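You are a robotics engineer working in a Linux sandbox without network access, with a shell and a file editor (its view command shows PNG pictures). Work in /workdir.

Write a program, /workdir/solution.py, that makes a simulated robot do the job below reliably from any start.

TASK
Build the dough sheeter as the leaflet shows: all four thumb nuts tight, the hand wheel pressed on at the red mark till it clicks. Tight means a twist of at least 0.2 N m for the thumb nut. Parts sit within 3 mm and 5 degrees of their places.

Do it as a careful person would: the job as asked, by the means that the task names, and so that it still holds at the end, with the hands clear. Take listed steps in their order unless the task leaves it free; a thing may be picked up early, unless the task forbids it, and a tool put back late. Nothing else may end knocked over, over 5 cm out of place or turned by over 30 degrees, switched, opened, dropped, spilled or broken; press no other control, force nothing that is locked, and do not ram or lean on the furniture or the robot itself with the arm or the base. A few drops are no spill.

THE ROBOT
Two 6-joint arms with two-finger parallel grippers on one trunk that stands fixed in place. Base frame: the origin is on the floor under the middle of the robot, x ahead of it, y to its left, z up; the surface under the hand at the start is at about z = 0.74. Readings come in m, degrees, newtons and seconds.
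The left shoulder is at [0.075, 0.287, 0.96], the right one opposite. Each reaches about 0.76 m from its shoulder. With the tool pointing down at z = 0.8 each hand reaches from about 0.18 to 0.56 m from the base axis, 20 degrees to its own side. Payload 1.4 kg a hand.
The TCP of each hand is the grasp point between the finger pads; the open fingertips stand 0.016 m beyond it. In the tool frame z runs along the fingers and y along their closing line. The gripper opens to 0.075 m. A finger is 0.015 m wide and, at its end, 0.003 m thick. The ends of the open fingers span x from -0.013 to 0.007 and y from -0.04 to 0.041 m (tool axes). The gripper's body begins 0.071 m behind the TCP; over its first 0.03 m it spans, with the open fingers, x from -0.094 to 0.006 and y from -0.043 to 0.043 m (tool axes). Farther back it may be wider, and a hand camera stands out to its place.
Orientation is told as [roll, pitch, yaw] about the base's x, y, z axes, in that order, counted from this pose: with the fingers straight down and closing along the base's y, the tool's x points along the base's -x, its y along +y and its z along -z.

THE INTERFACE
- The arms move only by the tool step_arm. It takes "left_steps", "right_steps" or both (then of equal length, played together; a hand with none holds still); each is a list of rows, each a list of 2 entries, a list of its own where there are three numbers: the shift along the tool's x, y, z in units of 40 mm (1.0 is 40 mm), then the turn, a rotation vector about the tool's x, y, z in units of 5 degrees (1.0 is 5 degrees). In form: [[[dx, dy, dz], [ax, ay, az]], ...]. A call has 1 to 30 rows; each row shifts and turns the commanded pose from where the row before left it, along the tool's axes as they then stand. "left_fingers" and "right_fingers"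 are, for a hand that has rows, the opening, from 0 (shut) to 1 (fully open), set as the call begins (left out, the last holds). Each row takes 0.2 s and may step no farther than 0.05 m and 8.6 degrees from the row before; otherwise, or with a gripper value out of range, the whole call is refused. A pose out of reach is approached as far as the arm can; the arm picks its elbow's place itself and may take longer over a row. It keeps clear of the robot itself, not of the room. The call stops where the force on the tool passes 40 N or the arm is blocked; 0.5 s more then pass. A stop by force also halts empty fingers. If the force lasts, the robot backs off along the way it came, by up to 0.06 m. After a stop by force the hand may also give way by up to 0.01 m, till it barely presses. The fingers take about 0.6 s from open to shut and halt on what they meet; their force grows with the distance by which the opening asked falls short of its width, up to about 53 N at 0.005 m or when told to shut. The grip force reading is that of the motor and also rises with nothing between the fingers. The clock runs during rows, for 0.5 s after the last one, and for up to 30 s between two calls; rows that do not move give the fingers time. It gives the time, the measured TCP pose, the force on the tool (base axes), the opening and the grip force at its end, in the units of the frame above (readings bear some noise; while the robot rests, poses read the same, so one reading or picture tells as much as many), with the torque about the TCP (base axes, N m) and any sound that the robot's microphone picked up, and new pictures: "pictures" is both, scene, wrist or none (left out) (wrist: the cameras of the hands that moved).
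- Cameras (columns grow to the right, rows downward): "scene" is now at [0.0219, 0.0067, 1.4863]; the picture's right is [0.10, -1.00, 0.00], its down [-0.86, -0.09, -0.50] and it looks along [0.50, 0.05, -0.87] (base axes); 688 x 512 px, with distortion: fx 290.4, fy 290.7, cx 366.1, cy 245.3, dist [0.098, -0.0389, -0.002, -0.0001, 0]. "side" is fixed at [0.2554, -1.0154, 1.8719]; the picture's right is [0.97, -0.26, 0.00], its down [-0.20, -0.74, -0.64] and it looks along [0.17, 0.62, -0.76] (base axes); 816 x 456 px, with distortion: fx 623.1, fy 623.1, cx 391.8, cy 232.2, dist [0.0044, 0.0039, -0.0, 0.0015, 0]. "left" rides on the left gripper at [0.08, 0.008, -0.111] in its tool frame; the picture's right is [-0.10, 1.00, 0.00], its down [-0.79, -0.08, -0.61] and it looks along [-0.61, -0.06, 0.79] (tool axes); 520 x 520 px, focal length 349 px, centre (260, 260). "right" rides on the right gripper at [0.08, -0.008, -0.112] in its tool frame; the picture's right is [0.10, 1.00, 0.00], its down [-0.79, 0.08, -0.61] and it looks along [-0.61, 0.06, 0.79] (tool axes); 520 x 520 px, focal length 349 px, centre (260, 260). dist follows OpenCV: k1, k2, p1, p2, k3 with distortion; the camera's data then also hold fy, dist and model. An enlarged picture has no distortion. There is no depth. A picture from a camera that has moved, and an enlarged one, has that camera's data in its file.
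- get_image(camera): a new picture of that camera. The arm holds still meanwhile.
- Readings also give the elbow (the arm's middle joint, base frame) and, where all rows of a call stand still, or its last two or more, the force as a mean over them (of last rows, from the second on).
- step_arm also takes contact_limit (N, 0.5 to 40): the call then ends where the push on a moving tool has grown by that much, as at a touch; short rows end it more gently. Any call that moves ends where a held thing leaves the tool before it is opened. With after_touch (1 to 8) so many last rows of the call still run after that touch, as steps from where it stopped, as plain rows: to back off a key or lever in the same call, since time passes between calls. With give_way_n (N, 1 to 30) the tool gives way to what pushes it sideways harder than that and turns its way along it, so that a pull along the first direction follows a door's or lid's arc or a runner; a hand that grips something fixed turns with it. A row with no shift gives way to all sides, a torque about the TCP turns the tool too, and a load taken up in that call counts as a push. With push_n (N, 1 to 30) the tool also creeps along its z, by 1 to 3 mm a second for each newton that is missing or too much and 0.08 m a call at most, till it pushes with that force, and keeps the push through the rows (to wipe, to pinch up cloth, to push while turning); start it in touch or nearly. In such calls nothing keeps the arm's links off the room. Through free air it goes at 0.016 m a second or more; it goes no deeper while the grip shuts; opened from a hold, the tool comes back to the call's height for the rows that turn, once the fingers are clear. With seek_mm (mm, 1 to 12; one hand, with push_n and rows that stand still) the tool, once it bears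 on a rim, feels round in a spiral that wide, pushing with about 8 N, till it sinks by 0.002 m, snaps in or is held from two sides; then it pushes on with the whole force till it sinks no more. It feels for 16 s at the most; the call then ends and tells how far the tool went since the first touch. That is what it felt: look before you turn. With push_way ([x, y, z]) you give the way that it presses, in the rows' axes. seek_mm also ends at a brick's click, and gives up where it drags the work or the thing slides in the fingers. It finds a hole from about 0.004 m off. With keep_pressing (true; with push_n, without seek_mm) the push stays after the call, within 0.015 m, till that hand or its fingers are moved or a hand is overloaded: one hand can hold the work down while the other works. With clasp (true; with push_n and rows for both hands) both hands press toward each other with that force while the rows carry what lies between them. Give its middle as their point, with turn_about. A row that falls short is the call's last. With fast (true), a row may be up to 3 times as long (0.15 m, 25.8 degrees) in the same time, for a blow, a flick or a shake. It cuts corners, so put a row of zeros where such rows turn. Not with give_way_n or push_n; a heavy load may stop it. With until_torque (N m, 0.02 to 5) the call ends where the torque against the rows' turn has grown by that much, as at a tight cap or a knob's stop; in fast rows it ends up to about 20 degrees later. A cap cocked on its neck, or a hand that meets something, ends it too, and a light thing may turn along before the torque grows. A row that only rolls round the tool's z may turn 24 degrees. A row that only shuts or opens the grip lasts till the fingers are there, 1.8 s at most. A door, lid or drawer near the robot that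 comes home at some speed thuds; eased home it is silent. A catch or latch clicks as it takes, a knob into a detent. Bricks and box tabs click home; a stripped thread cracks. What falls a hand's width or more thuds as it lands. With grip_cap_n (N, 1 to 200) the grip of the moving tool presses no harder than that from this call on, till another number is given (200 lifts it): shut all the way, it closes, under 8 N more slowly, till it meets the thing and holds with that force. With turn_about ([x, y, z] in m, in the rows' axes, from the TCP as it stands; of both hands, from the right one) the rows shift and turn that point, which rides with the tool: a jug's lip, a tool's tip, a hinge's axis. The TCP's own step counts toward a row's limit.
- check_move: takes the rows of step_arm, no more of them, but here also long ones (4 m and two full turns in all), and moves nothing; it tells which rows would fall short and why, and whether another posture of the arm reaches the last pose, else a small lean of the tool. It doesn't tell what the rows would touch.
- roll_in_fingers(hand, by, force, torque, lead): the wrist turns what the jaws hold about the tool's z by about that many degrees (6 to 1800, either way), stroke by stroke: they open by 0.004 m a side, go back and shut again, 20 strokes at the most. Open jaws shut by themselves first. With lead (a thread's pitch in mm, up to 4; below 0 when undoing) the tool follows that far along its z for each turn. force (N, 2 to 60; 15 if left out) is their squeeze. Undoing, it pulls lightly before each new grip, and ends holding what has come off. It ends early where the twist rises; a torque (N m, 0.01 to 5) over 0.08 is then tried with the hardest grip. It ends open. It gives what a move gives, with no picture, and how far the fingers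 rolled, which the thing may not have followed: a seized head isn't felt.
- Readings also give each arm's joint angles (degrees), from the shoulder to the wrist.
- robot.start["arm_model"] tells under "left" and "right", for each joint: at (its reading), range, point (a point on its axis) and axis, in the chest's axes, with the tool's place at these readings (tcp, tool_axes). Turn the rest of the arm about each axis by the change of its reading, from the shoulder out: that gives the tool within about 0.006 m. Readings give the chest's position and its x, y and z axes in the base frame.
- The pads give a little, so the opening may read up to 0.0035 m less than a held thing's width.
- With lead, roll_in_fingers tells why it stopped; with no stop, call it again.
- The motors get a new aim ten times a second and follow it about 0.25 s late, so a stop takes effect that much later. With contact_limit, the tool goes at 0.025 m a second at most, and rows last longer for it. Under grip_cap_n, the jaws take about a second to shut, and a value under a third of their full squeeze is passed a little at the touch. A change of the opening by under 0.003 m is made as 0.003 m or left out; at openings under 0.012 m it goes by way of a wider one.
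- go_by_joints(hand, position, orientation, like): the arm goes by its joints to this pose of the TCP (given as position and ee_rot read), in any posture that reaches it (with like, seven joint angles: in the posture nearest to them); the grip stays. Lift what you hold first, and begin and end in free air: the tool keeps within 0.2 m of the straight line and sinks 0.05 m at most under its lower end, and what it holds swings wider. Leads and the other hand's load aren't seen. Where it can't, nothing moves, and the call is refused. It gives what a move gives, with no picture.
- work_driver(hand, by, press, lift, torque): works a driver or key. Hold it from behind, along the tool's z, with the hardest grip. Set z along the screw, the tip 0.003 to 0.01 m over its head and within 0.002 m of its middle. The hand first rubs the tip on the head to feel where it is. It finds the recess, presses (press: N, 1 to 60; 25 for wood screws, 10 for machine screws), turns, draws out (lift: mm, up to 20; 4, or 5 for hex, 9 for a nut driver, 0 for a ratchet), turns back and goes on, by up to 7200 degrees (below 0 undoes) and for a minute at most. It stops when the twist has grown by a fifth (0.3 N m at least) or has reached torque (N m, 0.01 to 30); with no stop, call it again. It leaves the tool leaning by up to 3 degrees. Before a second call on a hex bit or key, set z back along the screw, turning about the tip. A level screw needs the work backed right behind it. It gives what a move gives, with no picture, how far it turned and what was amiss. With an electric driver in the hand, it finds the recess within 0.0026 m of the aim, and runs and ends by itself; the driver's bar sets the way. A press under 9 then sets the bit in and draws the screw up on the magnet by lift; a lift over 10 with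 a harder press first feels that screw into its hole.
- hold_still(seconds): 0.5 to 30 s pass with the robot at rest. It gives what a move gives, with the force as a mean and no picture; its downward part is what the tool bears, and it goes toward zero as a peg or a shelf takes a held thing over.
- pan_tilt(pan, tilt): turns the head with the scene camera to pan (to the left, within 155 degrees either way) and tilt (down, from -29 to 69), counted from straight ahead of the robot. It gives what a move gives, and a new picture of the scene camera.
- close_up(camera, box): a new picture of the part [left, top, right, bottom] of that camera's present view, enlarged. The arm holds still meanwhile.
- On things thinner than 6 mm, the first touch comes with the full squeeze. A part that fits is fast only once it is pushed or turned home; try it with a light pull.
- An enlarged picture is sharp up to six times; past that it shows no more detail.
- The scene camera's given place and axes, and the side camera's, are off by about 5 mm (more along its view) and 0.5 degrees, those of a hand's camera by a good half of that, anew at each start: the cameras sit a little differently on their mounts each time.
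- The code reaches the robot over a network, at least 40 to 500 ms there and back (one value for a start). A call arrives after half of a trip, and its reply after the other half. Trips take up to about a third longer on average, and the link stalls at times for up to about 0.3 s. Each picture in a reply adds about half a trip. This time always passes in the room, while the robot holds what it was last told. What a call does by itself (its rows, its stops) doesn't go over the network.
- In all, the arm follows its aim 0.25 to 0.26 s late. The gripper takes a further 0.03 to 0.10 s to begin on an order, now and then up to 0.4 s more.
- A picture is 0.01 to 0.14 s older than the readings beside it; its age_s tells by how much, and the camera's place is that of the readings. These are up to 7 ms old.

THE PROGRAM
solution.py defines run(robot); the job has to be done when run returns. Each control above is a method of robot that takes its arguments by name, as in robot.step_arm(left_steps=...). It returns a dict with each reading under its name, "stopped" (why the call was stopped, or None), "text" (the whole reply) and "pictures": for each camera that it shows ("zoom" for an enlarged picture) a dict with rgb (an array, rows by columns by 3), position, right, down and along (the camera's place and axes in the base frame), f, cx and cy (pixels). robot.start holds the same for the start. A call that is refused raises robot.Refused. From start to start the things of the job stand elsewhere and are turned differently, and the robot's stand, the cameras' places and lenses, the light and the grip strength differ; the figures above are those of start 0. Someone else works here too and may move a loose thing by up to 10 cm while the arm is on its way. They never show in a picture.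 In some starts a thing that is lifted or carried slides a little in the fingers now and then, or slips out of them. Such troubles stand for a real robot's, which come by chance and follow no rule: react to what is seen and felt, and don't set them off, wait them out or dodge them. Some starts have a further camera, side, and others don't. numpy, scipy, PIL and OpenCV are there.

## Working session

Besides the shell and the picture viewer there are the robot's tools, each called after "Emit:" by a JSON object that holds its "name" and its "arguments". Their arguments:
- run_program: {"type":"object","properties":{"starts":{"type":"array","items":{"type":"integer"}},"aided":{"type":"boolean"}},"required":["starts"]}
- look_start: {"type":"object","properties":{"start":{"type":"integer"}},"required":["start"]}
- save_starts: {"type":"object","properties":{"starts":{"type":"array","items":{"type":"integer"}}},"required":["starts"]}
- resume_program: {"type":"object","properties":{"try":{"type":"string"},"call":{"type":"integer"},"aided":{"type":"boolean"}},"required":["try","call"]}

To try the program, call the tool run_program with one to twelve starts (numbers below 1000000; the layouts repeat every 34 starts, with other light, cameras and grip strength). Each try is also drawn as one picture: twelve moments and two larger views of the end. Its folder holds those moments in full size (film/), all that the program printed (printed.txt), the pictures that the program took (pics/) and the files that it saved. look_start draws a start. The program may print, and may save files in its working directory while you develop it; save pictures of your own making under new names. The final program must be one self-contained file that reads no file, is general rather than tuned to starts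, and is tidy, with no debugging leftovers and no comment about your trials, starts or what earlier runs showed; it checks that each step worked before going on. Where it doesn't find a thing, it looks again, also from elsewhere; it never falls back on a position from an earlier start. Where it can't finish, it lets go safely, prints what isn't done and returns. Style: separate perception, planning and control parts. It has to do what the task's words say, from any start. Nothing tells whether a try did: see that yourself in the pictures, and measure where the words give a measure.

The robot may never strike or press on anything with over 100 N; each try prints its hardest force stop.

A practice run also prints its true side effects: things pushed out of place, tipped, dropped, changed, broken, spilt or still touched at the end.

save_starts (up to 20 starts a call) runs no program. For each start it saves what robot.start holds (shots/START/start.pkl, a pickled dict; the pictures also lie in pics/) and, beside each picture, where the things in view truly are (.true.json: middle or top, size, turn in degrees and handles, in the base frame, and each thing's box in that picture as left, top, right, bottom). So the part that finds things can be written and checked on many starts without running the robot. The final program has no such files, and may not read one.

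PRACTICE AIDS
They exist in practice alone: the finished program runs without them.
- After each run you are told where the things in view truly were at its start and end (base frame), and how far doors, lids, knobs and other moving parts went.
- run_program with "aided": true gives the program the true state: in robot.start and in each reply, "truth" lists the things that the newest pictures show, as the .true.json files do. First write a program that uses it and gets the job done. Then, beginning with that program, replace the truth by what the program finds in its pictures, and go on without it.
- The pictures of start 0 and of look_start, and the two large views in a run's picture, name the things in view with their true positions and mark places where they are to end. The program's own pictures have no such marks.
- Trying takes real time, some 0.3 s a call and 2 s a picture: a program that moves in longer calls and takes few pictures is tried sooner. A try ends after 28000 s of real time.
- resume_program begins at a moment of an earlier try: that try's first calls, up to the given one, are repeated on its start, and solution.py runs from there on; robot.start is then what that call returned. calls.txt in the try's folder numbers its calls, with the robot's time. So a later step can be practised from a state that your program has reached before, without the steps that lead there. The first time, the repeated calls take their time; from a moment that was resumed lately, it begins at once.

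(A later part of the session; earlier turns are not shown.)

```bash
cd /workdir; cat src/a_geom.py src/b_parts.py
```

```text
import collections
import copy
import functools
import itertools

import cv2
import numpy as np
from scipy.linalg import block_diag
from scipy.spatial.transform import Rotation

MM = 0.001
DEG = np.pi / 180
TABLE_Z = 0.74
SIDE = {'left': 1, 'right': -1}
TOOL_DOWN = np.diag([-1.0, 1.0, -1.0])
UP = np.array([0.0, 0.0, 1.0])


# ======================================================================================
# Geometry
# ======================================================================================

def rot_x(angle):
    return turns_about(0, angle)


def rot_y(angle):
    return turns_about(1, angle)


def rot_z(angle):
    return turns_about(2, angle)


def rot_of(vector):
    return cv2.Rodrigues(np.array(vector, float))[0]


def vector_of(rot):
    return Rotation.from_matrix(rot).as_rotvec()


def frame(at=(0, 0, 0), rot=None):
    pose = np.eye(4)
    pose[:3, 3] = at
    if rot is not None:
        pose[:3, :3] = rot
    return pose


def turns_about(axis, angles):
    c, s, i, j = np.cos(angles), np.sin(angles), (axis + 1) % 3, (axis + 2) % 3
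    rot = np.zeros(np.shape(angles) + (3, 3))
    rot[..., axis, axis], rot[..., i, i], rot[..., j, j], rot[..., j, i], rot[..., i, j] = 1, c, c, s, -s
    return rot


def frames(at, rot):
    poses = np.zeros(np.broadcast_shapes(at.shape[:-1], rot.shape[:-2]) + (4, 4))
    poses[..., :3, :3], poses[..., :3, 3], poses[..., 3, 3] = rot, at, 1
    return poses


def spins(axis, degrees):
    return frames(np.zeros(3), turns_about(axis, np.array(degrees) * DEG))


def turn_between(a, b):
    """The least rotation that takes the direction a to the direction b."""
    axis = np.cross(a, b)
    return rot_of(unit(axis) * np.arctan2(np.linalg.norm(axis), a @ b))


def flat(x, y, yaw, z=TABLE_Z):
    return frame((x, y, z), rot_z(yaw))


def inverse(pose):
    return frame(-pose[:3, :3].T @ pose[:3, 3], pose[:3, :3].T)


def carry(pose, points):
    return np.asarray(points, float) @ pose[:3, :3].T + pose[:3, 3]


def shifted(pose, by):
    return frame(pose[:3, 3] + by, pose[:3, :3])


def nudged(pose, twist):
    """The pose shifted by twist[:3] and turned by twist[3:] about its own origin (outer axes)."""
    return frame(pose[:3, 3] + twist[:3], rot_of(twist[3:]) @ pose[:3, :3])


def twist_between(a, b):
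    return np.r_[b[:3, 3] - a[:3, 3], vector_of(b[:3, :3] @ a[:3, :3].T)]


def gap_between(a, b):
    twist = twist_between(a, b)
    return np.linalg.norm(twist[:3]), np.linalg.norm(twist[3:])


def is_near(a, b, within):
    """Tells if two poses agree within a distance; a difference in height counts half."""
    twist = twist_between(a, b)
    return np.linalg.norm(twist[:3] * (1, 1, 0.5)) < within and np.linalg.norm(twist[3:]) < within / 0.08


def yaw_of(pose):
    return np.arctan2(pose[1, 0], pose[0, 0])


def wrapped(angle, period=2 * np.pi):
    return (angle + period / 2) % period - period / 2


def unit(v):
    return v / np.maximum(np.linalg.norm(v, axis=-1, keepdims=True), 1e-12)


def corner_distance(a, b):
    return np.hypot(np.maximum(a, 0), np.maximum(b, 0)) + np.minimum(np.maximum(a, b), 0)


class Shape:
    """A rigid thing made of boxes and cylinders, with the edges that a camera sees on it. Sizes are given in mm."""

    def __init__(self, spacing=2.0):
        self.spacing = spacing * MM
        self.boxes, self.cylinders, self.hoops = [], [], []
        self.points, self.tangents = np.zeros((0, 3)), np.zeros((0, 3))
        self.flanks = []
        self.low, self.high = np.full(3, np.inf), np.full(3, -np.inf)

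    @property
    def middle(self):
        return (self.low + self.high) / 2

    def _steps(self, length):
        n = max(1, int(round(length / self.spacing)))
        return (np.arange(n) + 0.5) / n

    def _add_edge(self, points, tangents):
        self.points = np.vstack([self.points, points])
        self.tangents = np.vstack([self.tangents, np.broadcast_to(tangents, points.shape)])

    def _grow(self, low, high):
        self.low, self.high = np.minimum(self.low, low), np.maximum(self.high, high)

    def line(self, a, b):
        a, b = np.array(a) * MM, np.array(b) * MM
        self._add_edge(a + self._steps(np.linalg.norm(b - a))[:, None] * (b - a), unit(b - a))
        return self

    def loop(self, corners):
        for a, b in zip(corners, corners[1:] + corners[:1]):
            self.line(a, b)
        return self

    def rectangle(self, x0, x1, y0, y1, z):
        return self.loop([(x0, y0, z), (x1, y0, z), (x1, y1, z), (x0, y1, z)])

    def ring(self, centre, radius, axis=2):
        u, v = np.eye(3)[(axis + 1) % 3], np.eye(3)[(axis + 2) % 3]
        a = 2 * np.pi * self._steps(max(2 * np.pi * radius * MM, 16 * self.spacing))[:, None]
        self._add_edge((np.array(centre) + radius * (np.cos(a) * u + np.sin(a) * v)) * MM, np.cos(a) * v - np.sin(a) * u)
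        return self

    def box(self, x0, x1, y0, y1, z0, z1, edges=True):
        self.boxes.append((np.array([x0, y0, z0]) * MM, np.array([x1, y1, z1]) * MM))
        self._grow(*self.boxes[-1])
        if edges:
            self.rectangle(x0, x1, y0, y1, z0).rectangle(x0, x1, y0, y1, z1)
            for x, y in itertools.product((x0, x1), (y0, y1)):
                self.line((x, y, z0), (x, y, z1))
        return self

    def cylinder(self, foot, radius, length, axis=2, rings=(0, 1), solid=True):
        along = np.eye(3)[axis]
        for end in rings:
            self.ring(np.array(foot) + end * length * along, radius, axis)
        foot, radius, length = np.array(foot) * MM, radius * MM, length * MM
        self.flanks.append((foot + self._steps(length)[:, None] * length * along, radius, axis))
        self._grow(foot - radius * (1 - along), foot + radius * (1 - along) + length * along)
        if solid:
            self.cylinders.append((foot, radius, length, axis))
        return self

    def hoop(self, radius, half, z0, z1):
        """A solid ring about the z axis, without edges of its own."""
        self.hoops.append(np.array([radius, half, z0, z1]) * MM)
        self._grow(np.array([-radius - half, -radius - half, z0]) * MM, np.array([radius + half, radius + half, z1]) * MM)
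        return self

    def edges(self, eye):
        """Points and tangents of the sharp edges, and of the round parts' outlines as seen from eye."""
        points, tangents = [self.points], [self.tangents]
        for spine, radius, axis in self.flanks:
            along = np.eye(3)[axis]
            out = (eye - spine[0]) * (1 - along)
            k = radius / max(np.linalg.norm(out), radius * 1.01)
            for sign in (-1, 1):
                points.append(spine + radius * (k * unit(out) + sign * np.sqrt(1 - k * k) * np.cross(along, unit(out))))
                tangents.append(np.broadcast_to(along, spine.shape))
        return np.vstack(points), np.vstack(tangents)

    def hides(self, eye, points, skin=0.15 * MM):
        """Which of the points lie behind this shape as seen from eye."""
        ray = points - eye
        ray[np.abs(ray) < 1e-9] = 1e-9

        def slab(low, high, rays):
            a, b = (low - eye) / rays, (high - eye) / rays
            return np.minimum(a, b), np.maximum(a, b)

        enter, leave = slab(self.low, self.high, ray)
        near = np.flatnonzero(np.maximum(enter.max(1), 0) < np.minimum(leave.min(1), 1))
        hidden = np.zeros(len(points), bool)
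        if not len(near):
            return hidden
        ray = ray[near]
        for low, high in self.boxes:
            enter, leave = slab(low + skin, high - skin, ray)
            hidden[near] |= np.maximum(enter.max(1), 0) < np.minimum(leave.min(1), 1)
        for foot, radius, length, axis in self.cylinders:
            across = 1 - np.eye(3)[axis]
            o, d = (eye - foot) * across, ray * across
            a, b = (d * d).sum(1), d @ o
            square = b * b - a * (o @ o - (radius - skin) ** 2)
            root = np.sqrt(np.maximum(square, 0))
            enter, leave = slab(foot + skin, foot + length - skin, ray)
            hidden[near] |= (square > 0) & (np.maximum(np.maximum((-b - root) / a, enter[:, axis]), 0)
                                            < np.minimum(np.minimum((root - b) / a, leave[:, axis]), 1))
        for radius, half, z0, z1 in self.hoops:
            for z in np.linspace(z0 + MM, z1 - MM, 3):
                t = (z - eye[2]) / ray[:, 2]
                hidden[near] |= (t > 0) & (t < 1) & (np.abs(np.hypot(*(eye[:2] + t[:, None] * ray[:, :2]).T) - radius) < half)
        return hidden

    def distance(self, points):
        """Signed distance of the points from the shape."""
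        best = np.full(len(points), np.inf)
        for low, high in self.boxes:
            q = np.maximum(low - points, points - high)
            best = np.minimum(best, np.linalg.norm(np.maximum(q, 0), axis=1) + np.minimum(q.max(1), 0))
        for foot, radius, length, axis in self.cylinders:
            d = points - foot
            best = np.minimum(best, corner_distance(np.hypot(d[:, (axis + 1) % 3], d[:, (axis + 2) % 3]) - radius,
                                                    np.maximum(-d[:, axis], d[:, axis] - length)))
        for radius, half, z0, z1 in self.hoops:
            best = np.minimum(best, corner_distance(np.abs(np.hypot(points[:, 0], points[:, 1]) - radius) - half,
                                                    np.maximum(z0 - points[:, 2], points[:, 2] - z1)))
        return best

    def skin(self):
        """Points on the surface, close enough to each other to draw the shape into a height map."""
        def steps(a, b):
            return np.linspace(a, b, int(np.ceil((b - a) / (1.8 * MM))) + 1)

        def grid(*values):
            return np.stack(np.meshgrid(*values), -1).reshape(-1, len(values))

        def round_part(foot, radii, heights, axis):
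            r, a, h = grid(radii, steps(0, 2 * np.pi * max(radii)) / max(radii), heights).T
            return foot + np.roll(np.column_stack([h, r * np.cos(a), r * np.sin(a)]), axis, 1)

        parts = []
        for low, high in self.boxes:
            parts += [grid(*[(low[i], high[i]) if i == face else steps(low[i], high[i]) for i in range(3)]) for face in range(3)]
        for foot, radius, length, axis in self.cylinders:
            parts += [round_part(foot, [radius], steps(0, length), axis), round_part(foot, steps(0, radius), (0, length), axis)]
        for radius, half, z0, z1 in self.hoops:
            parts.append(round_part(0, steps(radius - half, radius + half), steps(z0, z1), 2))
        return np.vstack(parts).astype(np.float32)

    def sparse_skin(self):
        """A few hundred points spread over the shape."""
        return self.skin[np.unique(np.rint(self.skin / (7 * MM)), axis=0, return_index=True)[1]]


# ======================================================================================
# The kit: shapes (long side along x, foot at z = 0) and places on the base
# ======================================================================================

CORNERS = list(itertools.product((-1, 1), (-1, 1)))
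PLATE_TOP = 12
STUD_X, STUD_Y, STUD_TOP = 28, 105, 128
POST_X, POST_Y, POST_TOP, PIN_TOP = 56, 55, 52, 60


def base_shape():
    shape = Shape(3).box(-89.6, 89.6, -129.5, 129.5, 0, 10.5).box(-87, 87, -127, 127, 0, PLATE_TOP, False)
    shape.rectangle(-82, -50, -125.5, -93.5, PLATE_TOP)
    shape.spacing = 1.5 * MM
    for a, b in CORNERS:
        shape.cylinder((a * POST_X, b * POST_Y, PLATE_TOP), 11, POST_TOP - PLATE_TOP - 0.3, rings=(1,))
        shape.cylinder((a * POST_X, b * POST_Y, POST_TOP), 3.9, PIN_TOP - POST_TOP - 2, rings=())
        shape.cylinder((a * STUD_X, b * STUD_Y, PLATE_TOP), 5, 108 - PLATE_TOP, rings=())
        shape.cylinder((a * STUD_X, b * STUD_Y, 109), 4, STUD_TOP - 110, rings=())
        shape.ring((a * STUD_X, b * STUD_Y, STUD_TOP), 3)
    return shape


def block_shape():
    shape = Shape(1.5).box(-40, 40, -12, 12, 0, 21, False).rectangle(-40, 40, -12, 12, 0)
    for a in (-1, 1):
        shape.box(*sorted((a * 7.8, a * 40)), -12, 12, 0, 36, False).ring((a * STUD_X, 0, 36), 5.2).ring((a * STUD_X, 0, 0), 5.4)
        shape.loop([(a * 8.2, -12, 36), (a * 40, -12, 36), (a * 40, 12, 36), (a * 8.2, 12, 36)])
        shape.line((-4, a * 12, 21), (4, a * 12, 21))
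        for b in (-12, 12):
            shape.line((a * 40, b, 0), (a * 40, b, 36)).line((a * 7.8, b, 26), (a * 7.8, b, 34)).line((a * 4, b, 21), (a * 7.5, b, 24.5))
    return shape


def bar_shape(height):
    shape = Shape(1.5).box(-39.8, 39.8, -11.8, 11.8, 0.25, height - 0.25)
    for x, z in itertools.product((-STUD_X, STUD_X), (0, height)):
        shape.ring((x, 0, z), 5.4)
    return shape


def board_shape():
    shape = Shape(2).box(-85, 85, -29, 29, 0, 8, False).rectangle(-85, 85, -29, 29, 0.3)
    for a in (-1, 1):
        lip = sorted((a * 85, a * 77.2))
        shape.box(*lip, -29, 29, 8, 18, False).rectangle(*lip, -29, 29, 17.7)
        shape.ring((a * POST_Y, 0, 7.9), 4.4).ring((a * POST_Y, 0, 0.1), 4.4)
        shape.line((a * 77.2, -29, 8), (a * 77.2, 29, 8)).line((-77, a * 29, 7.8), (77, a * 29, 7.8))
        for b in (-29, 29):
            shape.line((a * 85, b, 0), (a * 85, b, 18))
    return shape


def guard_shape():
    shape = Shape(2.5).box(-120, 120, -42, 42, 0.2, 3.8).box(-44.3, 44.3, -7.9, 7.9, 4, 27)
    for a, b in CORNERS:
        shape.ring((a * STUD_Y, b * STUD_X, 4), 5.3).ring((a * STUD_Y, b * STUD_X, 0), 5.3)
    return shape


def nut_shape():
    return Shape(1.5).cylinder((0, 0, 4), 13.1, 10).cylinder((0, 0, 0), 8.3, 4, rings=(0,)).ring((0, 0, 14), 4).ring((0, 0, 0), 4.2)


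def roller_shape(driven):
    """A roller's origin lies on its axis; the red collar is at +x."""
    shape = Shape(2.5).cylinder((-90.5, 0, 0), 20, 181, 0).cylinder((-120.5, 0, 0), 6.9, 30, 0, rings=(0,))
    shape.cylinder((90.5, 0, 0), 6.9, 30, 0, rings=() if driven else (1,))
    if driven:
        shape.cylinder((120.5, 0, 0), 10.8, 9, 0).cylinder((129.5, 0, 0), 6.9, 19.5, 0, rings=(1,))
    return shape


def wheel_shape():
    shape = Shape(2).ring((0, 0, 10.6), 49.1).ring((0, 0, 2), 49.9).ring((0, 0, 10.6), 39).ring((0, 0, 2), 39)
    shape.cylinder((0, 0, 0), 13.5, 25.3, rings=(1,)).cylinder((44, 0, 16), 8.2, 27, rings=(1,))
    for k, side in itertools.product(range(3), (-4.5, 4.5)):
        shape.line(rot_z(k * 120 * DEG) @ (15, side, 8.3), rot_z(k * 120 * DEG) @ (38, side, 8.3))
    shape.box(0, 40, -4.4, 4.4, 1, 8.2, False)
    return shape.hoop(44.5, 5.2, 1, 11)


def cradle_shape():
    shape = Shape(3).box(-60, 60, -64, 64, 0, 6, False)
    for y in (-61, -18, 18, 61):
        shape.box(-60, 60, y - 3, y + 3, 0, 14, False)
    return shape


def leaflet_shape():
    """The leaflet's face; it stands on its -x edge and leans back."""
    return Shape(6).box(0, 298, -210, 210, -3, 0, False).rectangle(0, 298, -210, 210, 0)


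LEAFLET_LEAN = frame((0, 0, 2 * MM), rot_y(-60 * DEG))
SHAPES = {'base': base_shape(), 'cradle': cradle_shape(), 'block': block_shape(), 'spacer': bar_shape(8), 'clamp': bar_shape(16),
          'board': board_shape(), 'guard': guard_shape(), 'nut': nut_shape(), 'wheel': wheel_shape(),
          'plain': roller_shape(False), 'drive': roller_shape(True), 'leaflet': leaflet_shape()}


def all_of(first, second):
    return (first[:, None] @ second).reshape(-1, 4, 4)


# The poses in which a part looks and serves the same.
EITHER_END, ANY_ROLL = spins(2, (0, 180)), spins(0, range(0, 360, 6))
ALIKE = {'block': EITHER_END, 'board': EITHER_END, 'guard': EITHER_END, 'wheel': spins(2, (0,)), 'nut': spins(2, range(0, 360, 6)),
         'plain': all_of(EITHER_END, ANY_ROLL), 'drive': ANY_ROLL,
         **{bar: all_of(EITHER_END, frame(SHAPES[bar].middle) @ spins(0, (0, 180)) @ frame(-SHAPES[bar].middle)) for bar in ('spacer', 'clamp')}}

# The ways in which a part can lie on the table: how many quarter turns each is from upright, and the part's rotation then.
ON_SIDE, ON_END, UPSIDE_DOWN = rot_x(90 * DEG), rot_y(90 * DEG), rot_x(180 * DEG)
FACES = {kind: [(0, np.eye(3))] for kind in ALIKE}
FACES['block'] += [(1, ON_SIDE), (1, ON_END), (2, UPSIDE_DOWN)]
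FACES['spacer'] += [(1, ON_END), (2, ON_SIDE)]
FACES['clamp'] += [(1, ON_END), (2, ON_SIDE)]
FACES['nut'] += [(1, ON_SIDE), (2, UPSIDE_DOWN)]
FACES['board'] += [(1, ON_SIDE), (2, UPSIDE_DOWN)]


def grounded(kind, rot, place=(0, 0), height=0.0):
    """The pose of a part so rotated that touches the level of height, with its middle over a place."""
    shape = SHAPES[kind]
    return frame(np.r_[place - (rot @ shape.middle)[:2], height - (shape.skin @ rot[2]).min()], rot)


def nearest_rest(kind, pose):
    """For a part in any pose: the quarter turns of the face that is most downward, the like pose that goes by that
    face, and the pose that the part takes when it is laid flat on the table on that face."""
    alike, ups = pose @ ALIKE[kind], np.array([rot[2] for _, rot in FACES[kind]])
    k, face = np.unravel_index(np.argmax(alike[:, 2, :3] @ ups.T), (len(alike), len(ups)))
    rot = alike[k, :3, :3]
    level = turn_between(rot @ ups[face], UP) @ rot
    return FACES[kind][face][0], alike[k], grounded(kind, level, carry(pose, SHAPES[kind].middle)[:2], TABLE_Z)
```

```bash
cd /workdir; cat src/c_robot.py src/d_vision.py
```

```text
# ======================================================================================
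# The robot: arm kinematics and the shape of a hand
# ======================================================================================

JOINT_LOW = np.array([-148, -40, 2, -88, -88, -118]) * DEG
JOINT_HIGH = np.array([148, 118, 168, 88, 88, 118]) * DEG
UPPER_ARM, FOREARM, WRIST_LINK = 0.264, np.array([-0.06, 0, 0.245]), 0.074
SHOULDER_OUT, WRIST_TO_TCP = 0.02, np.array([-0.044, 0, -0.1663])
FULL_OPENING = 0.075
INWARD_SWING, STRAIGHTEST_ELBOW = 68 * DEG, 26 * DEG
BODY_CORNER = np.array([0.15, 0.42, 0.87])
HAND_BALLS = np.array([(0, 0, 0, 53), (-44, 0, -85, 80), (-44, 0, -166, 102)]) * MM


def arm_root(hand):
    return np.array([0.06, 0.3 * SIDE[hand], 0.96])


def read_joints(hand, reading):
    a, s = reading[hand + '_joint angles'], -SIDE[hand]
    return np.array([s * a[0], a[1], a[3], a[4], s * (a[5] - 90), s * a[6]]) * DEG


def read_pose(hand, reading):
    roll, pitch, yaw = np.array(reading[hand + '_ee_rot']) * DEG
    return frame(reading[hand + '_position'], rot_z(yaw) @ rot_y(pitch) @ rot_x(roll) @ TOOL_DOWN)


Chain = collections.namedtuple('Chain', 'tool pivots axes')


def arm_chain(hand, q):
    """The tool's pose, and a point and the direction of each joint's axis, for one or many sets of joint angles."""
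    swing = turns_about(2, q[..., 0])
    upper = swing @ turns_about(1, q[..., 1])
    fore = upper @ turns_about(1, q[..., 2])
    link = fore @ turns_about(1, q[..., 3] - np.pi)
    wrist = link @ turns_about(0, -q[..., 4])
    grip = wrist @ turns_about(2, -q[..., 5])
    shoulder = arm_root(hand) + SHOULDER_OUT * swing[..., 0]
    elbow = shoulder + UPPER_ARM * upper[..., 2]
    knuckle = elbow + fore @ FOREARM
    centre = knuckle - WRIST_LINK * link[..., 2]
    side = swing[..., 1]
    return Chain(frames(centre + grip @ WRIST_TO_TCP, grip @ TOOL_DOWN),
                 np.stack([arm_root(hand) + 0 * shoulder, shoulder, elbow, knuckle, centre, centre], -2),
                 np.stack([swing[..., 2], side, side, side, -link[..., 0], -wrist[..., 2]], -2))


def arm_joints(hand, poses):
    """Joint angles for one or many tool poses, and how much farther (m) the arm could stretch there."""
    grip = poses[..., :3, :3] @ TOOL_DOWN
    centre = poses[..., :3, 3] - grip @ WRIST_TO_TCP - arm_root(hand)
    swing = np.arctan2(centre[..., 1], centre[..., 0])
    grip = turns_about(2, -swing) @ grip
    sideways, pitch = np.arcsin(np.clip(grip[..., 1, 2], -1, 1)), np.arctan2(grip[..., 0, 2], grip[..., 2, 2])
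    grip = turns_about(0, sideways) @ turns_about(1, -pitch) @ grip
    out = np.hypot(centre[..., 0], centre[..., 1]) - SHOULDER_OUT + WRIST_LINK * np.sin(pitch)
    rise = centre[..., 2] + WRIST_LINK * np.cos(pitch)
    fore, span = np.linalg.norm(FOREARM), np.hypot(out, rise)
    bend = np.arccos(np.clip((span ** 2 - UPPER_ARM ** 2 - fore ** 2) / (2 * UPPER_ARM * fore), -1, 1))
    shoulder = np.arctan2(out, rise) - np.arctan2(fore * np.sin(bend), UPPER_ARM + fore * np.cos(bend))
    elbow = bend - np.arctan2(FOREARM[0], FOREARM[2])
    roll = -np.arctan2(grip[..., 1, 0], grip[..., 0, 0])
    return np.stack([swing, shoulder, elbow, wrapped(pitch + np.pi - shoulder - elbow), sideways, roll], -1), UPPER_ARM + fore - span


def body_clearance(poses):
    """How far a hand at these tool poses stays from the robot's own body."""
    points = poses[..., None, :3, 3] + np.einsum('...ij,kj->...ki', poses[..., :3, :3], HAND_BALLS[:, :3])
    outside = np.maximum(np.stack([points[..., 0], np.abs(points[..., 1]), points[..., 2]], -1) - BODY_CORNER, 0)
    return (np.linalg.norm(outside, axis=-1) - HAND_BALLS[:, 3]).min(-1)


def tool_turned(yaw=0.0, tilt=0.0, lean=0.0):
    """Fingers down and closing across yaw; tilt lowers the camera's side, lean tips the tool along its closing line."""
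    return rot_z(yaw) @ rot_x(lean) @ rot_y(-tilt) @ TOOL_DOWN


# The finger on the tool's +y side with the grip shut (mm): its outer and its inner outline as the hand camera sees them.
FINGER_OUTER = [(7.7, 1.9, 14.5), (7.9, 3.6, 3.9), (7.6, 5.8, -7.4), (8, 6.7, -13.7), (8.3, 16.4, -37.3), (9.1, 22.7, -54.7)]
FINGER_INNER = [(7.9, 0.2, 15.9), (-4.1, 0.1, 15.8), (-8.2, 0.1, 11.4), (-17, 0, 0.9), (-27.3, 0.7, -10.8), (-39.2, 1.1, -27)]
FINGER_ROOT = [(-72, 1, -58), (9, 1, -70), (9, 27, -70), (9, 27, -58)]
BALL = unit(np.array([v for v in itertools.product((-3, -1, 1, 3), repeat=3) if np.abs(v).max() == 3], float))
SLIDE_EDGE = np.array([(8, -80, -56), (8, 80, -56)]) * MM


def both_fingers(points, opening):
    points = np.array(points) * MM + (0, opening / 2, 0)
    return [points, points * (1, -1, 1)]


def finger_outlines(opening):
    shape = Shape(2)
    for outline in both_fingers(FINGER_OUTER, opening) + both_fingers(FINGER_INNER, opening):
        for a, b in zip(outline[:-1] / MM, outline[1:] / MM):
            shape.line(a, b)
    return shape


def span(a, b, step):
    return np.linspace(a, b, max(2, int(np.ceil(abs(b - a) / step)) + 1))


@functools.lru_cache(64)
def hand_points(hand, opening_mm):
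    """Points all over the side of a hand that can meet something (tool frame); the fingers' ends come first."""
    points = []
    for z in (16, 11, 5, -2, -10, -18, -26, -34, -42, -50, -57):
        back = np.interp(z, (-57, -45, -27, 1, 16), (-88, -64, -41, -18, -5))
        thick = np.interp(z, (-57, -37, -14, 4, 16), (24, 17, 7.5, 4, 2.5))
        points += [(x, s * (opening_mm / 2 + y), z) for x in span(back, 8, 7) for y in span(0, thick, 9) for s in (-1, 1)]
    wide = max(45, opening_mm / 2 + 25)
    points += [(x, y, -57) for x in span(-94, 8, 9) for y in span(-wide, wide, 9)]
    for z in (-66, -75, -84, -93, -101):
        half = wide if z > -80 else 45
        points += [(x, y, z) for x in (-94, 8) for y in span(-half, half, 9)]
        points += [(x, y, z) for x in span(-94, 8, 9) for y in (-half, half)]
    points += [(-44 + 33 * np.cos(a), 33 * np.sin(a), z) for a in np.arange(12) * 30 * DEG for z in span(-112, -170, 15)]
    y = 8 * SIDE[hand]
    points += [(x, y + s, -120 - (80 - x) * 0.15) for x in span(-10, 75, 8) for s in (-5, 5)]
    return np.vstack([points, (84, y, -116) + 23 * BALL]) * MM


# ======================================================================================
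# Perception: fitting shapes to the edges in a picture
# ======================================================================================

class View:
    """A picture without distortion; pose is the camera's place as best known (x right, y down, z along)."""

    def __init__(self, picture, pose=None):
        self.rgb = picture['rgb']
        self.f, self.centre = picture['f'], np.array([picture['cx'], picture['cy']]) - 0.5
        self.given = frame(picture['position'], Rotation.from_matrix(
            np.column_stack([picture['right'], picture['down'], picture['along']])).as_matrix())
        self.pose = self.given if pose is None else pose
        self.size = np.array(self.rgb.shape[1::-1])
        self.smooth = cv2.GaussianBlur(self.rgb.astype(np.float32), (0, 0), 0.8)
        self.floor = 0.2 * float(np.percentile(self.smooth[::4, ::4].mean(2), 85)) + 5
        self.blind = np.zeros(self.rgb.shape[:2], bool)
        self.maps, self.shares = (None, None), {}

    def pixels(self, local):
        return self.centre + self.f * local[..., :2] / np.maximum(local[..., 2:], 1e-3)

    def project(self, points):
        return self.pixels(carry(inverse(self.pose), points))

    def shows(self, pixels, border=3):
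        inside = ((pixels >= border) & (pixels < self.size - 1 - border)).all(-1)
        column, row = np.moveaxis(np.clip(np.rint(pixels), 0, self.size - 1).astype(int), -1, 0)
        return inside & ~self.blind[row, column]

    def sample(self, image, pixels):
        pixels = pixels.astype(np.float32)
        return cv2.remap(image, pixels[..., 0], pixels[..., 1], cv2.INTER_LINEAR, borderMode=cv2.BORDER_REPLICATE)

    def visible_edges(self, bodies, others=(), most=900):
        """Edge points, tangents and owners of the bodies, (shape, pose) pairs, that nothing hides."""
        eye, camera = self.pose[:3, 3], inverse(self.pose)
        found = [np.zeros((0, 7))]
        for k, (shape, at) in enumerate(bodies):
            p, t = shape.edges(carry(inverse(at), eye))
            found.append(np.column_stack([carry(at, p), t @ at[:3, :3].T, np.full(len(p), k)]))
        found = np.vstack(found)
        local = carry(camera, found[:, :3])
        end_on = np.abs((unit(found[:, :3] - eye) * found[:, 3:6]).sum(1)) > 0.97
        found = thinned(found[(local[:, 2] > 0.02) & self.shows(self.pixels(local)) & ~end_on], 2 * most)
        for shape, at in list(bodies) + list(others):
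            back = inverse(at)
            found = found[~shape.hides(carry(back, eye), carry(back, found[:, :3]))]
        found = thinned(found, most)
        return found[:, :3], found[:, 3:6], found[:, 6].astype(int)

    def normals(self, local, tangents):
        along = unit(self.pixels(local + 1e-4 * tangents) - self.pixels(local))
        return along[:, ::-1] * (-1, 1)

    def contrast(self, pixels, normals, reach):
        """Relative contrast across each edge at whole-pixel offsets from -reach to reach."""
        offsets = np.arange(-reach - 1, reach + 2)
        line = pixels[:, None] + offsets[None, :, None] * normals[:, None]
        along = (normals[:, ::-1] * (-1, 1))[:, None]
        before, here, after = (self.sample(self.smooth, line + k * along) for k in (-1.5, 0, 1.5))
        mean = (before + here + after) / 3
        across = np.linalg.norm(mean[:, 2:] - mean[:, :-2], axis=2) / 2
        sideways = np.linalg.norm(after - before, axis=2)[:, 1:-1] / 3
        level = cv2.blur(mean.mean(2), (7, 1))[:, 1:-1] + self.floor
        return np.maximum(across - sideways, 0) / level * self.shows(line[:, 1:-1], 1)

    def match(self, pixels, normals, spread):
        """For each edge point the offset to the most likely edge in the picture, and a weight."""
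        reach = int(np.ceil(2.5 * spread)) + 1
        c = self.contrast(pixels, normals, reach)
        left, mid, right = c[:, :-2], c[:, 1:-1], c[:, 2:]
        peak = (mid >= left) & (mid > right) & (mid > 0.02) & (left > 0) & (right > 0)
        offset = np.arange(1 - reach, reach) + 0.5 * (left - right) / np.minimum(left - 2 * mid + right, -1e-9) * peak
        strength = np.minimum(mid / 0.1, 1) * peak
        best = np.argmax(np.sqrt(np.minimum(mid, 0.25)) * strength * np.exp(-0.5 * (offset / spread) ** 2), 1)
        rows = np.arange(len(c))
        return offset[rows, best], strength[rows, best]

    def edge_maps(self, blur):
        """Contrast of the picture across edges of twelve directions, widened by blur pixels."""
        if self.maps[0] != blur:
            dx, dy = (cv2.Sobel(self.smooth, cv2.CV_32F, *d, ksize=3) / 8 for d in ((1, 0), (0, 1)))
            level = cv2.blur(self.smooth.mean(2), (7, 7)) + self.floor
            xx, xy, yy = (dx * dx).sum(2), (dx * dy).sum(2), (dy * dy).sum(2)
            strength = np.minimum(np.sqrt(xx + yy) / level / 0.12, 1) * ~self.blind
            angle = 0.5 * np.arctan2(2 * xy, xx - yy)
            ways = ((strength * np.exp(3 * np.cos(2 * angle - k * np.pi / 6) - 3)).astype(np.float32) for k in range(12))
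            self.maps = blur, np.array([cv2.GaussianBlur(w, (0, 0), blur) - 0.7 * cv2.blur(w, (int(12 * blur) | 1,) * 2)
                                        for w in ways])
        return self.maps[1]

    def slopes(self, local, normals, pivot):
        """How the edge points move across their edges with a twist about pivot (camera axes)."""
        z = local[:, 2:]
        pull = self.f / z * np.column_stack([normals, -(normals * local[:, :2]).sum(1, keepdims=True) / z])
        return np.stack([pull, np.cross(local - pivot, pull)], 1)

    def outline_of(self, bodies, others):
        """Like visible_edges, but edges that fall on each other in the picture count once."""
        points, tangents, owner = self.visible_edges(bodies, others, 1500)
        rows = np.unique(np.rint(self.project(points) / 2.5), axis=0, return_index=True)[1]
        return points[rows], tangents[rows], owner[rows]

    def agreement(self, bodies, others=(), within=1.5):
        """For each body, how many of its visible edge points lie on an edge of the picture, and how many there are."""
        points, tangents, owner = self.outline_of(bodies, others)
        hits = np.zeros(len(points))
        if len(points):
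            local = carry(inverse(self.pose), points)
            offset, weight = self.match(self.pixels(local), self.normals(local, tangents @ self.pose[:3, :3]), within)
            hits = (np.abs(offset) < within) * np.minimum(2 * weight, 1)
        return np.bincount(owner, hits, len(bodies)), np.bincount(owner, minlength=len(bodies))

    def share(self, bodies, others=(), within=1.5):
        hits, counts = self.agreement(bodies, others, within)
        return hits.sum() / (counts.sum() + 5)

    def evidence(self, body, others):
        """Like share, but a body that is mostly hidden cannot come out well."""
        hits, counts = self.agreement([body], others)
        return hits[0] / (max(counts[0], 0.55 * len(self.outline_of([body], ())[0])) + 5)


def thinned(rows, most):
    return rows if len(rows) <= most else rows[np.linspace(0, len(rows) - 1, most).astype(int)]


def twist_pose(twist):
    return frame(twist[:3], rot_of(twist[3:]))


Fit = collections.namedtuple('Fit', 'motion covariance poses')


def fit_edges(views, bodies, others, pivot, sigma, slack=None, start=None, spreads=(5, 3, 2, 1.3)):
    """Lays the bodies on the edges in the views.

    They move as one group by a twist in the axes of the frame pivot, whose expected sizes (or covariance) sigma gives;
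    where slack gives such sizes for each body, each also moves by itself in its own axes. The answer holds the group's
    motion (a pose to apply from the left), the covariance of its twist, and the bodies' poses before that motion.
    """
    sizes = block_diag(*(np.linalg.cholesky(s) if np.ndim(s) == 2 else np.diag(np.maximum(s, 1e-7))
                         for s in [sigma] + list(slack or ())))
    twists = np.zeros(len(sizes))
    if start is not None:
        twists[:6] = start
    normal = np.eye(len(sizes))

    def state():
        own = [at @ twist_pose(twists[6 * k + 6:6 * k + 12]) if slack else at for k, (_, at) in enumerate(bodies)]
        return pivot @ twist_pose(twists[:6]) @ inverse(pivot), own

    def measure(view, points, tangents, owner, spread):
        motion, own = state()
        to_camera = inverse(view.pose) @ motion
        each = (to_camera @ np.array(own))[owner]
        local = np.einsum('nij,nj->ni', each[:, :3, :3], points) + each[:, :3, 3]
        normals = view.normals(local, np.einsum('nij,nj->ni', each[:, :3, :3], tangents))
        slopes = np.zeros((len(points), len(sizes) // 6, 2, 3))
        group = to_camera @ pivot
        slopes[:, 0] = view.slopes(local, normals, group[:3, 3]) @ view.pose[:3, :3].T @ pivot[:3, :3]
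        if slack:
            slopes[np.arange(len(points)), owner + 1] = view.slopes(local, normals, each[:, :3, 3]) @ each[:, :3, :3]
        return (slopes.reshape(len(points), -1) @ sizes, *view.match(view.pixels(local), normals, spread))

    for spread in spreads:
        motion, own = state()
        now = [(shape, motion @ at) for (shape, _), at in zip(bodies, own)]
        back = np.array([inverse(at) for _, at in now])
        seen = []
        for view in views:
            points, tangents, owner = view.visible_edges(now, others)
            if len(points) >= 8:
                seen.append((view, np.einsum('nij,nj->ni', back[owner, :3, :3], points) + back[owner, :3, 3],
                             np.einsum('nij,nj->ni', back[owner, :3, :3], tangents), owner))
        for _ in range(3 if seen else 0):
            slopes, offset, strength = (np.concatenate(x) for x in zip(*(measure(*one, spread) for one in seen)))
            step = np.zeros(len(sizes))
            for _ in range(3):
                weight = strength / (1 + ((offset - slopes @ step) / (0.7 * spread)) ** 2) ** 2 / (2 + spread ** 2)
                normal = slopes.T @ (slopes * weight[:, None]) + np.eye(len(sizes))
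                step = np.linalg.solve(normal, slopes.T @ (weight * offset) - np.linalg.solve(sizes, twists))
            twists += sizes @ step
    motion, own = state()
    return Fit(motion, (sizes @ np.linalg.solve(normal, sizes.T))[:6, :6], own)


def search_twist(view, bodies, others, pivot, twists, blur, keep=3):
    """Of many candidate twists (as in fit_edges), the few distinct ones whose edges fall best on the picture's."""
    points, tangents, _ = view.visible_edges(bodies, others, 300)
    if len(points) < 8:
        return [np.zeros(6)]
    maps = view.edge_maps(blur)
    points, tangents = carry(inverse(pivot), points), tangents @ pivot[:3, :3]
    to_camera = inverse(view.pose) @ pivot
    scores = np.zeros(len(twists))
    turns, group = np.unique(twists[:, 3:], axis=0, return_inverse=True)
    for k, turn in enumerate(turns):
        rows = np.flatnonzero(group.ravel() == k)
        turned = to_camera @ frame(rot=rot_of(turn))
        local = carry(turned, points)
        normals = view.normals(local, tangents @ turned[:3, :3].T)
        way = np.rint(np.arctan2(normals[:, 1], normals[:, 0]) / np.pi * 12).astype(int) % 12
        pixels = view.pixels(local[None] + (twists[rows, :3] @ to_camera[:3, :3].T)[:, None])
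        inside = ((pixels >= 0) & (pixels < view.size - 1)).all(2)
        pixels = np.clip(np.rint(pixels), 0, view.size - 1).astype(int)
        scores[rows] = (maps[way[None], pixels[..., 1], pixels[..., 0]] * inside).mean(1)
    chosen, seen = [], []
    for k in np.argsort(-scores)[:400]:
        pixels = view.pixels(carry(to_camera @ frame(twists[k, :3], rot_of(twists[k, 3:])), points[::8]))
        if all(np.linalg.norm(pixels - other, axis=1).mean() > 3 * blur for other in seen):
            chosen.append(twists[k])
            seen.append(pixels)
            if len(chosen) == keep:
                break
    return chosen


def twist_grid(*spans):
    """All combinations of six spans, each a pair (reach, step) or None."""
    values = [[0.0] if s is None else np.arange(-int(s[0] / s[1]), int(s[0] / s[1]) + 1) * s[1] for s in spans]
    return np.array(list(itertools.product(*values)))
```

```bash
cd /workdir; cat src/h_control.py src/i_job.py
```

```text
# ======================================================================================
# Control: moving an arm to true poses
# ======================================================================================

class Setback(Exception):
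    """A step did not go as planned."""


class Link:
    """The robot's controls, with its latest readings."""

    def __init__(self, robot):
        self.robot, self.reading, self.heard = robot, robot.start, ''

    def call(self, control, **arguments):
        try:
            reply = getattr(self.robot, control)(**arguments)
        except self.robot.Refused as refusal:
            raise Setback(f'{control} was refused: {refusal}')
        if 'left_position' in reply:
            self.reading = reply
        self.heard += str(reply.get('heard') or '')
        return reply


def rows_through(poses):
    steps = [inverse(a) @ b for a, b in zip(poses, poses[1:])]
    return [[(step[:3, 3] / 0.04).tolist(), (vector_of(step[:3, :3]) / (5 * DEG)).tolist()] for step in steps]


STILL = [[0.0, 0.0, 0.0], [0.0, 0.0, 0.0]]


class Arm:
    def __init__(self, link, hand):
        self.link, self.hand = link, hand
        self.model = ArmModel(hand)
        self.eye = HandEye(hand, self.model, link.reading)
        self.part, self.grip, self.leg, self.calibrated = None, None, None, False

    def reads(self, name):
        return self.link.reading[f'{self.hand}_{name}']

    @property
    def joints(self):
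        return read_joints(self.hand, self.link.reading)

    @property
    def pose(self):
        return self.model.true_pose(self.joints, read_pose(self.hand, self.link.reading))

    @property
    def opening(self):
        return self.reads('gripper_width')

    def step(self, rows, opening=None, **options):
        """Plays the rows; tells why they were stopped, if they were."""
        if opening is not None:
            options[self.hand + '_fingers'] = float(np.clip(opening / FULL_OPENING, 0, 1))
        for k in range(0, len(rows), 30):
            before = self.joints
            stopped = self.link.call('step_arm', **{self.hand + '_steps': rows[k:k + 30]}, **options)['stopped']
            self.model.travel(self.joints - before)
            if self.part and abs(self.opening - self.leg.grasp.width) > 5.5 * MM:
                self.part.state, self.part.pose, self.part = 'lost', self.pose @ self.grip, None
                raise Setback('the part slipped out of the fingers')
            if stopped:
                return stopped
        return None

    def follow(self, q, pace, **options):
        """Goes along finely spaced joint angles, starting and stopping gently; pace is the share of the top speed."""
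        poses = arm_chain(self.hand, q).tool
        lengths = np.r_[0, np.cumsum([max(shift / 0.04, turn / (7 * DEG), 1e-6) for shift, turn in map(gap_between, poses, poses[1:])])]
        count = int(np.ceil(lengths[-1] / pace))
        if count > 1:
            count += 2
        speeds = np.minimum(np.minimum(np.arange(count), np.arange(count)[::-1]) + 1, 3)
        marks = np.cumsum(speeds) / speeds.sum() * lengths[-1]
        q = np.column_stack([np.interp(marks, lengths, column) for column in q.T])
        return self.step(rows_through([read_pose(self.hand, self.link.reading), *arm_chain(self.hand, q).tool]), **options)

    def swing(self, waypoints, pace=0.9, **options):
        return self.follow(joint_path(waypoints, 2 * DEG), pace, **options)

    def glide(self, pose, pace=0.3, **options):
        """Takes the tool straight to a true pose."""
        start = self.pose
        twist = twist_between(start, pose)
        q, room = self.model.joints_for(np.array([nudged(start, k * twist) for k in np.linspace(0, 1, 9)]))
        if room[-1] < -0.1:
            raise Setback('a pose is out of reach')
        return self.follow(q, pace, **options)

    def settle(self, pose, within=0.8 * MM, tries=3):
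        """Glides to a pose and works off what the soft joints leave over."""
        for _ in range(tries):
            if is_near(self.pose, pose, within):
                return
            if self.glide(pose):
                raise Setback('the hand met something')

    def set_opening(self, opening, **options):
        return self.step([STILL], opening, **options)

    def nudge(self, shift, count=1, press=None, rests=0):
        """Shifts the commanded pose count times, whatever holds the tool back; with press, bears down meanwhile."""
        to_tool = self.pose[:3, :3].T
        options = {'push_n': press, 'push_way': (to_tool @ -UP).tolist()} if press else {}
        return self.step([[(to_tool @ shift / 0.04).tolist(), STILL[1]]] * count + [STILL] * rests, **options)

    def peck(self, way, back, aside, forth):
        """Draws the commanded pose back against way, shifts it aside and pushes it forth again."""
        shifts = np.array([-back / 2 * way] * 2 + [aside] + [forth / 3 * way] * 3) @ self.pose[:3, :3]
        return self.step([[(shift / 0.04).tolist(), STILL[1]] for shift in shifts])

    def twirl(self, poses, opening):
        """Opens or shuts the fingers, then shifts the commanded pose briskly as from one of the true poses to the next."""
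        read = arm_chain(self.hand, self.model.joints_for(poses)[0]).tool
        return self.step([STILL] + rows_through(read), opening, fast=True)

    def turn_about(self, point, angle):
        """Turns the commanded pose a little about the upright through a point, and waits for the readings to settle."""
        turn = frame(point, rot_z(angle)) @ frame(-point)
        return self.step(rows_through([self.pose, turn @ self.pose]) + [STILL] * 2)


# ======================================================================================
# Control: the moves that all steps have in common
# ======================================================================================

HEAD_PAN, HEAD_TILT = 8, 56
GRIP_SHARE = 0.4
LONG_PARTS = ('plain', 'drive', 'board', 'guard')
HIDING_PLACES = [(0.14, 0, 0), (0, 0.14, 0), (0, -0.16, 0), (-0.14, 0, 0)]
SURVEY_SPOTS = list(itertools.product((0.35, 0.62), (0.58, 0.28, -0.04, -0.36)))


def parking_joints(hand):
    return np.array([87 * SIDE[hand], -7, 106, 80, 0, 0]) * DEG


class Workshop:
    """The arms and what is known of the table, with the moves that all steps have in common."""

    def __init__(self, robot):
        self.link = Link(robot)
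        self.arms = {hand: Arm(self.link, hand) for hand in SIDE}
        self.models = {hand: arm.model for hand, arm in self.arms.items()}
        self.head, self.world, self.busy = HeadEye(), World(None), None

    def planner(self, part):
        return Planner(self.world, self.models, part)

    def travel(self, arm, joints, opening=None):
        load = carry(arm.grip, arm.part.shape.sparse_skin) if arm.part else None
        terrain = Terrain(self.world.standing())
        sunk = terrain.hand_lifts(arm.model, arm.joints[None], arm.opening, load)[0, 2]
        if sunk > 0:
            self.lift(arm, sunk + np.array([15, 8, 2]) * MM)
        route = plan_route(arm.model, terrain, arm.joints, joints, max(arm.opening, opening or 0), load)
        if route is None:
            raise Setback('there is no clear way for the arm')
        stopped = arm.swing(route, 0.6 if arm.part else 0.9, opening=opening)
        if stopped:
            raise Setback(stopped)

    def is_parked(self, arm):
        return np.abs(arm.joints - parking_joints(arm.hand)).max() < 10 * DEG

    def park(self, arm):
        if not self.is_parked(arm):
            self.travel(arm, parking_joints(arm.hand))

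    def clear_view(self):
        """Takes the arms from where they start to the sides, high over a table that has not been seen yet."""
        for arm in self.arms.values():
            raised = np.minimum(arm.joints + np.array([0, -12, 0, 12, 0, 0]) * DEG, JOINT_HIGH - 3 * DEG)
            arm.swing([arm.joints, raised, parking_joints(arm.hand)])

    def head_view(self, point, half):
        picture = self.link.call('close_up', camera='scene', box=self.head.box(point, half))['pictures']['zoom']
        return self.head.view(picture, [(hand, arm.model.chain(arm.joints), arm.opening) for hand, arm in self.arms.items()])

    def survey(self, seat=None):
        """Looks over the whole table with the head and brings the world up to date; seat is the one that is being filled."""
        for arm in self.arms.values():
            self.park(arm)
        if self.head.whole is None:
            self.head.whole = View(self.link.call('pan_tilt', pan=HEAD_PAN, tilt=HEAD_TILT)['pictures']['scene'])
        survey = Survey([self.head_view((x, y, TABLE_Z), 0.3) for x, y in SURVEY_SPOTS], self.world.outline)
        motion = take_stock(self.world, survey)
        self.head.correct(motion)
        for view in survey.views:
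            view.pose = inverse(motion) @ view.pose
        for part in sorted(self.world.lost(), key=lambda part: not (seat and part.kind == seat.kind)):
            self.hunt(part, survey, seat if seat and part.kind == seat.kind else None)

    def glance(self, point, height, eyes):
        """A survey of the surroundings of a point through a hand's camera, or None where no hand gets there."""
        glance = plan_glance(self.world, self.arms, point, height, eyes)
        if glance is None:
            return None
        arm = self.use(glance.hand)
        self.travel(arm, glance.joints, FULL_OPENING)
        return Survey([self.look(arm)], self.world.outline)

    def hunt(self, part, survey, seat):
        """Looks for a lost part in the head's survey and from other places, till two of them agree on how it lies."""
        base, last = self.world.base, carry(part.pose, part.shape.middle)
        hints = [part.pose]
        if seat:
            hints += [shifted(base.pose @ seat.poses[0], share * base.pose[:3, :3] @ seat.entry) for share in np.linspace(0, 1, 12)]
        hunt = Hunt(part.kind, last, [other.body for other in self.world.standing()], hints)
        hunt.look_through(survey)
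        spots = [last] * 2 + list(carry(base.pose, HIDING_PLACES))
        height = max(base.at[2] + 0.11, last[2] - 0.01) + 0.06 * (part.kind in LONG_PARTS)
        for spot in spots:
            point = hunt.middle(hunt.lead().pose) if hunt.lead() else np.r_[spot[:2], TABLE_Z + 0.02]
            seen = self.glance(point, max(height, point[2] + 0.07), [other.eye for other in hunt.surveys])
            if seen:
                hunt.look_through(seen)
            if hunt.found():
                part.come_to_rest(hunt.lead().pose)
                if seat and seated_pose(base, seat, part) is not None:
                    part.pose, part.state = seated_pose(base, seat, part), 'mounted'
                return

    def picture(self, arm):
        reply = self.link.call('get_image', camera=arm.hand)
        return dict(self.link.reading, pictures=reply['pictures'])

    def look(self, arm, focus=None, reading=None, slip=SMALL_SLIP, twice=False):
        """Takes a picture with a hand's camera, and if asked with the head's too, and learns from it.

        The view that it gives tells how well each part was borne out.
        """
        view = arm.eye.view(reading or self.picture(arm))
        arm.eye.hide_hand(view)
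        standing = self.world.standing()

        def held():
            return [(arm.part.shape, view.pose @ inverse(arm.eye.mount) @ arm.grip)] if arm.part else []

        def weigh(views):
            near = [part.body for part in self.world.assembly()]
            view.shares[arm.part], grip = arm.eye.weigh_grip(views, arm.part, arm.grip, near, slip)
            if view.shares[arm.part] > GRIP_SHARE:
                arm.grip = grip

        if arm.part:
            weigh([view])
        view.located = arm.eye.locate(view, standing, held(), focus)
        if focus and view.shares.get(focus, 0) < 0.7:
            look_around(view, focus, [part.body for part in self.world.standing(but=focus) if part.kind != 'cradle'])
        if arm.part and twice:
            second = self.head_view(held()[0][1][:3, 3], 0.21)
            if place_camera(second, standing, held(), HeadEye.DOUBT):
                weigh([view, second])
        view.base_share = view.share([part.body for part in self.world.assembly()], held(), 2.5)
        return view

    def calibrate(self, arm):
        """Looks at the table from several postures, to learn the errors of the arm and of its camera's mount."""
        side, readings = SIDE[arm.hand], []
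        for x, y, z, yaw, tilt in ((0.40, 0.30, 0.96, -10, 8), (0.44, 0.16, 0.96, -70, 15), (0.46, 0.36, 0.94, 55, 20)):
            pose = frame((x, side * y + 0.08 * (side < 0), z), tool_turned(side * yaw * DEG, tilt * DEG))
            self.travel(arm, arm.model.joints_for(pose)[0], FULL_OPENING)
            readings.append(self.picture(arm))
        arm.eye.calibrate(readings)
        for reading in readings:
            arm.model.travel(np.ones(6))
            self.look(arm, reading=reading)
        arm.calibrated = True

    def use(self, hand):
        """The arm of that side, ready for work, with the other one out of its way."""
        for other in self.arms.values():
            if other.hand != hand:
                self.park(other)
        if not self.arms[hand].calibrated:
            self.calibrate(self.arms[hand])
        self.busy = hand
        return self.arms[hand]

    def hover(self, arm, pose, heights, opening=None):
        """Brings the tool over a pose, at the first of the heights that the arm reaches with some room."""
        q, room = arm.model.joints_for(np.array([shifted(pose, height * UP) for height in heights]))
        self.travel(arm, q[np.argmax(np.minimum(room, 0.3))], opening)

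    def lift(self, arm, heights=(0.05, 0.035, 0.025, 0.015), pace=0.3):
        """Raises the tool by the first of the heights that the arm reaches; at full stretch it also draws it in."""
        inward = unit((arm_root(arm.hand) - arm.pose[:3, 3]) * (1, 1, 0))
        poses = np.array([shifted(arm.pose, height * UP + pull * inward) for pull in (0, 4 * MM, 10 * MM, 25 * MM) for height in heights])
        target = poses[np.argmax(np.minimum(arm.model.joints_for(poses)[1], 0.05))]
        for _ in range(4):
            stopped = arm.glide(target, pace)
            if stopped:
                raise Setback(stopped)
            if arm.pose[2, 3] > target[2, 3] - 8 * MM:
                return

    def come_upon(self, arm, part, place, opening):
        """Brings the tool down to a place in the part's frame, by sight; gives False where the part is not as planned."""
        planned = part.pose
        way = way_out(planned @ place) if opening else UP
        self.hover(arm, shifted(planned @ place, 0.025 * way), (0.045, 0.025, 0.01), opening)
        for height in (0.025, 0.012, 0) if way[2] < 0.99 else (0.016, 0):
            if self.look(arm, part).shares.get(part, 0) < FOUND_SHARE:
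                part.state = 'lost'
                raise Setback('the part is not where it was')
            shift, turn = gap_between(planned, part.pose)
            if shift > 6 * MM or turn > 6 * DEG:
                return False
            arm.glide(shifted(part.pose @ place, height * way), 0.3 if height else 0.2)
        arm.settle(part.pose @ place, 0.7 * MM, 2)
        return True

    def take(self, arm, part, leg):
        """Grips the part as planned and lifts it; gives False where it has to be planned anew."""
        grasp = inverse(part.pose) @ leg.lying @ leg.grasp.pose
        if not self.come_upon(arm, part, grasp, min(leg.grasp.width + FINGER_GAP, FULL_OPENING)):
            return False
        if gap_between(arm.pose, part.pose @ grasp)[0] > 4 * MM:
            raise Setback('the hand does not get to the part')
        arm.set_opening(0)
        if not -4.5 * MM < arm.opening - leg.grasp.width < 2 * MM:
            raise Setback('the grip closed on something else')
        lying = part.pose @ grasp @ inverse(leg.grasp.pose)
        arm.part, arm.leg, arm.grip, part.state = part, leg._replace(lying=lying), inverse(arm.pose) @ lying, 'held'
        arm.grip[1, 3] = inverse(leg.grasp.pose)[1, 3]
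        self.lift(arm)
        arm.model.loosen(1.5)
        if self.look(arm, slip=FRESH_SLIP).shares[part] < GRIP_SHARE:
            raise Setback('the part does not sit right in the hand')
        return True

    def let_go(self, arm, pose, state, gap=RELEASE_GAP):
        part, arm.part = arm.part, None
        part.pose, part.state = pose, state
        arm.set_opening(arm.opening + gap + 1.5 * MM)
        arm.model.loosen(1.5)

    def align(self, arm, pose, within=0.6 * MM, tries=4):
        """Brings the held part to a pose, by sight."""
        for k in range(tries):
            view = self.look(arm, slip=FRESH_SLIP if k == 0 else SMALL_SLIP, twice=arm.part.kind in LONG_PARTS)
            if view.shares[arm.part] < GRIP_SHARE:
                raise Setback('the part does not sit right in the hand')
            if view.base_share < 0.33:
                raise Setback('the base is not where it was')
            shift, turn = gap_between(arm.pose @ arm.grip, pose)
            if shift < 1.3 * within and turn < within / 0.06:
                return
            arm.settle(pose @ inverse(arm.grip), within)

    def put_down(self, arm, spot):
        self.hover(arm, spot @ inverse(arm.grip), (LIFT, 0.025))
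        self.look(arm, slip=FRESH_SLIP)
        arm.glide(shifted(spot, 6 * MM * UP) @ inverse(arm.grip), contact_limit=20)
        self.look(arm)
        arm.glide(spot @ inverse(arm.grip), 0.1, contact_limit=15)
        part, pose = arm.part, arm.pose @ arm.grip
        on_table = carry(spot, part.shape.skin)[:, 2].min() < TABLE_Z + 1.5 * MM
        self.let_go(arm, nearest_rest(part.kind, pose)[2] if on_table else nudged(spot, twist_between(spot, pose) * (1, 1, 0, 0, 0, 1)),
                    'loose', FINGER_GAP)
        self.lift(arm)

    def drag(self, part, pull):
        """Draws a part over the table with the shut fingers."""
        arm, planned = self.use(pull.hand), part.pose
        if not self.come_upon(arm, part, inverse(part.pose) @ shifted(pull.start, 2 * MM * UP), 0):
            return
        count = int(round(np.linalg.norm(pull.way) / (4 * MM))) + 1
        arm.nudge(0 * UP, 8, pull.press)
        arm.nudge(4 * MM * unit(pull.way), count, pull.press)
        part.pose = part.pose @ inverse(planned) @ pull.goal
        self.lift(arm)
        arm.model.loosen(3)
        if part.askew or self.look(arm, part).shares.get(part, 0) < FOUND_SHARE:
            part.state = 'lost'
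            self.survey()
```

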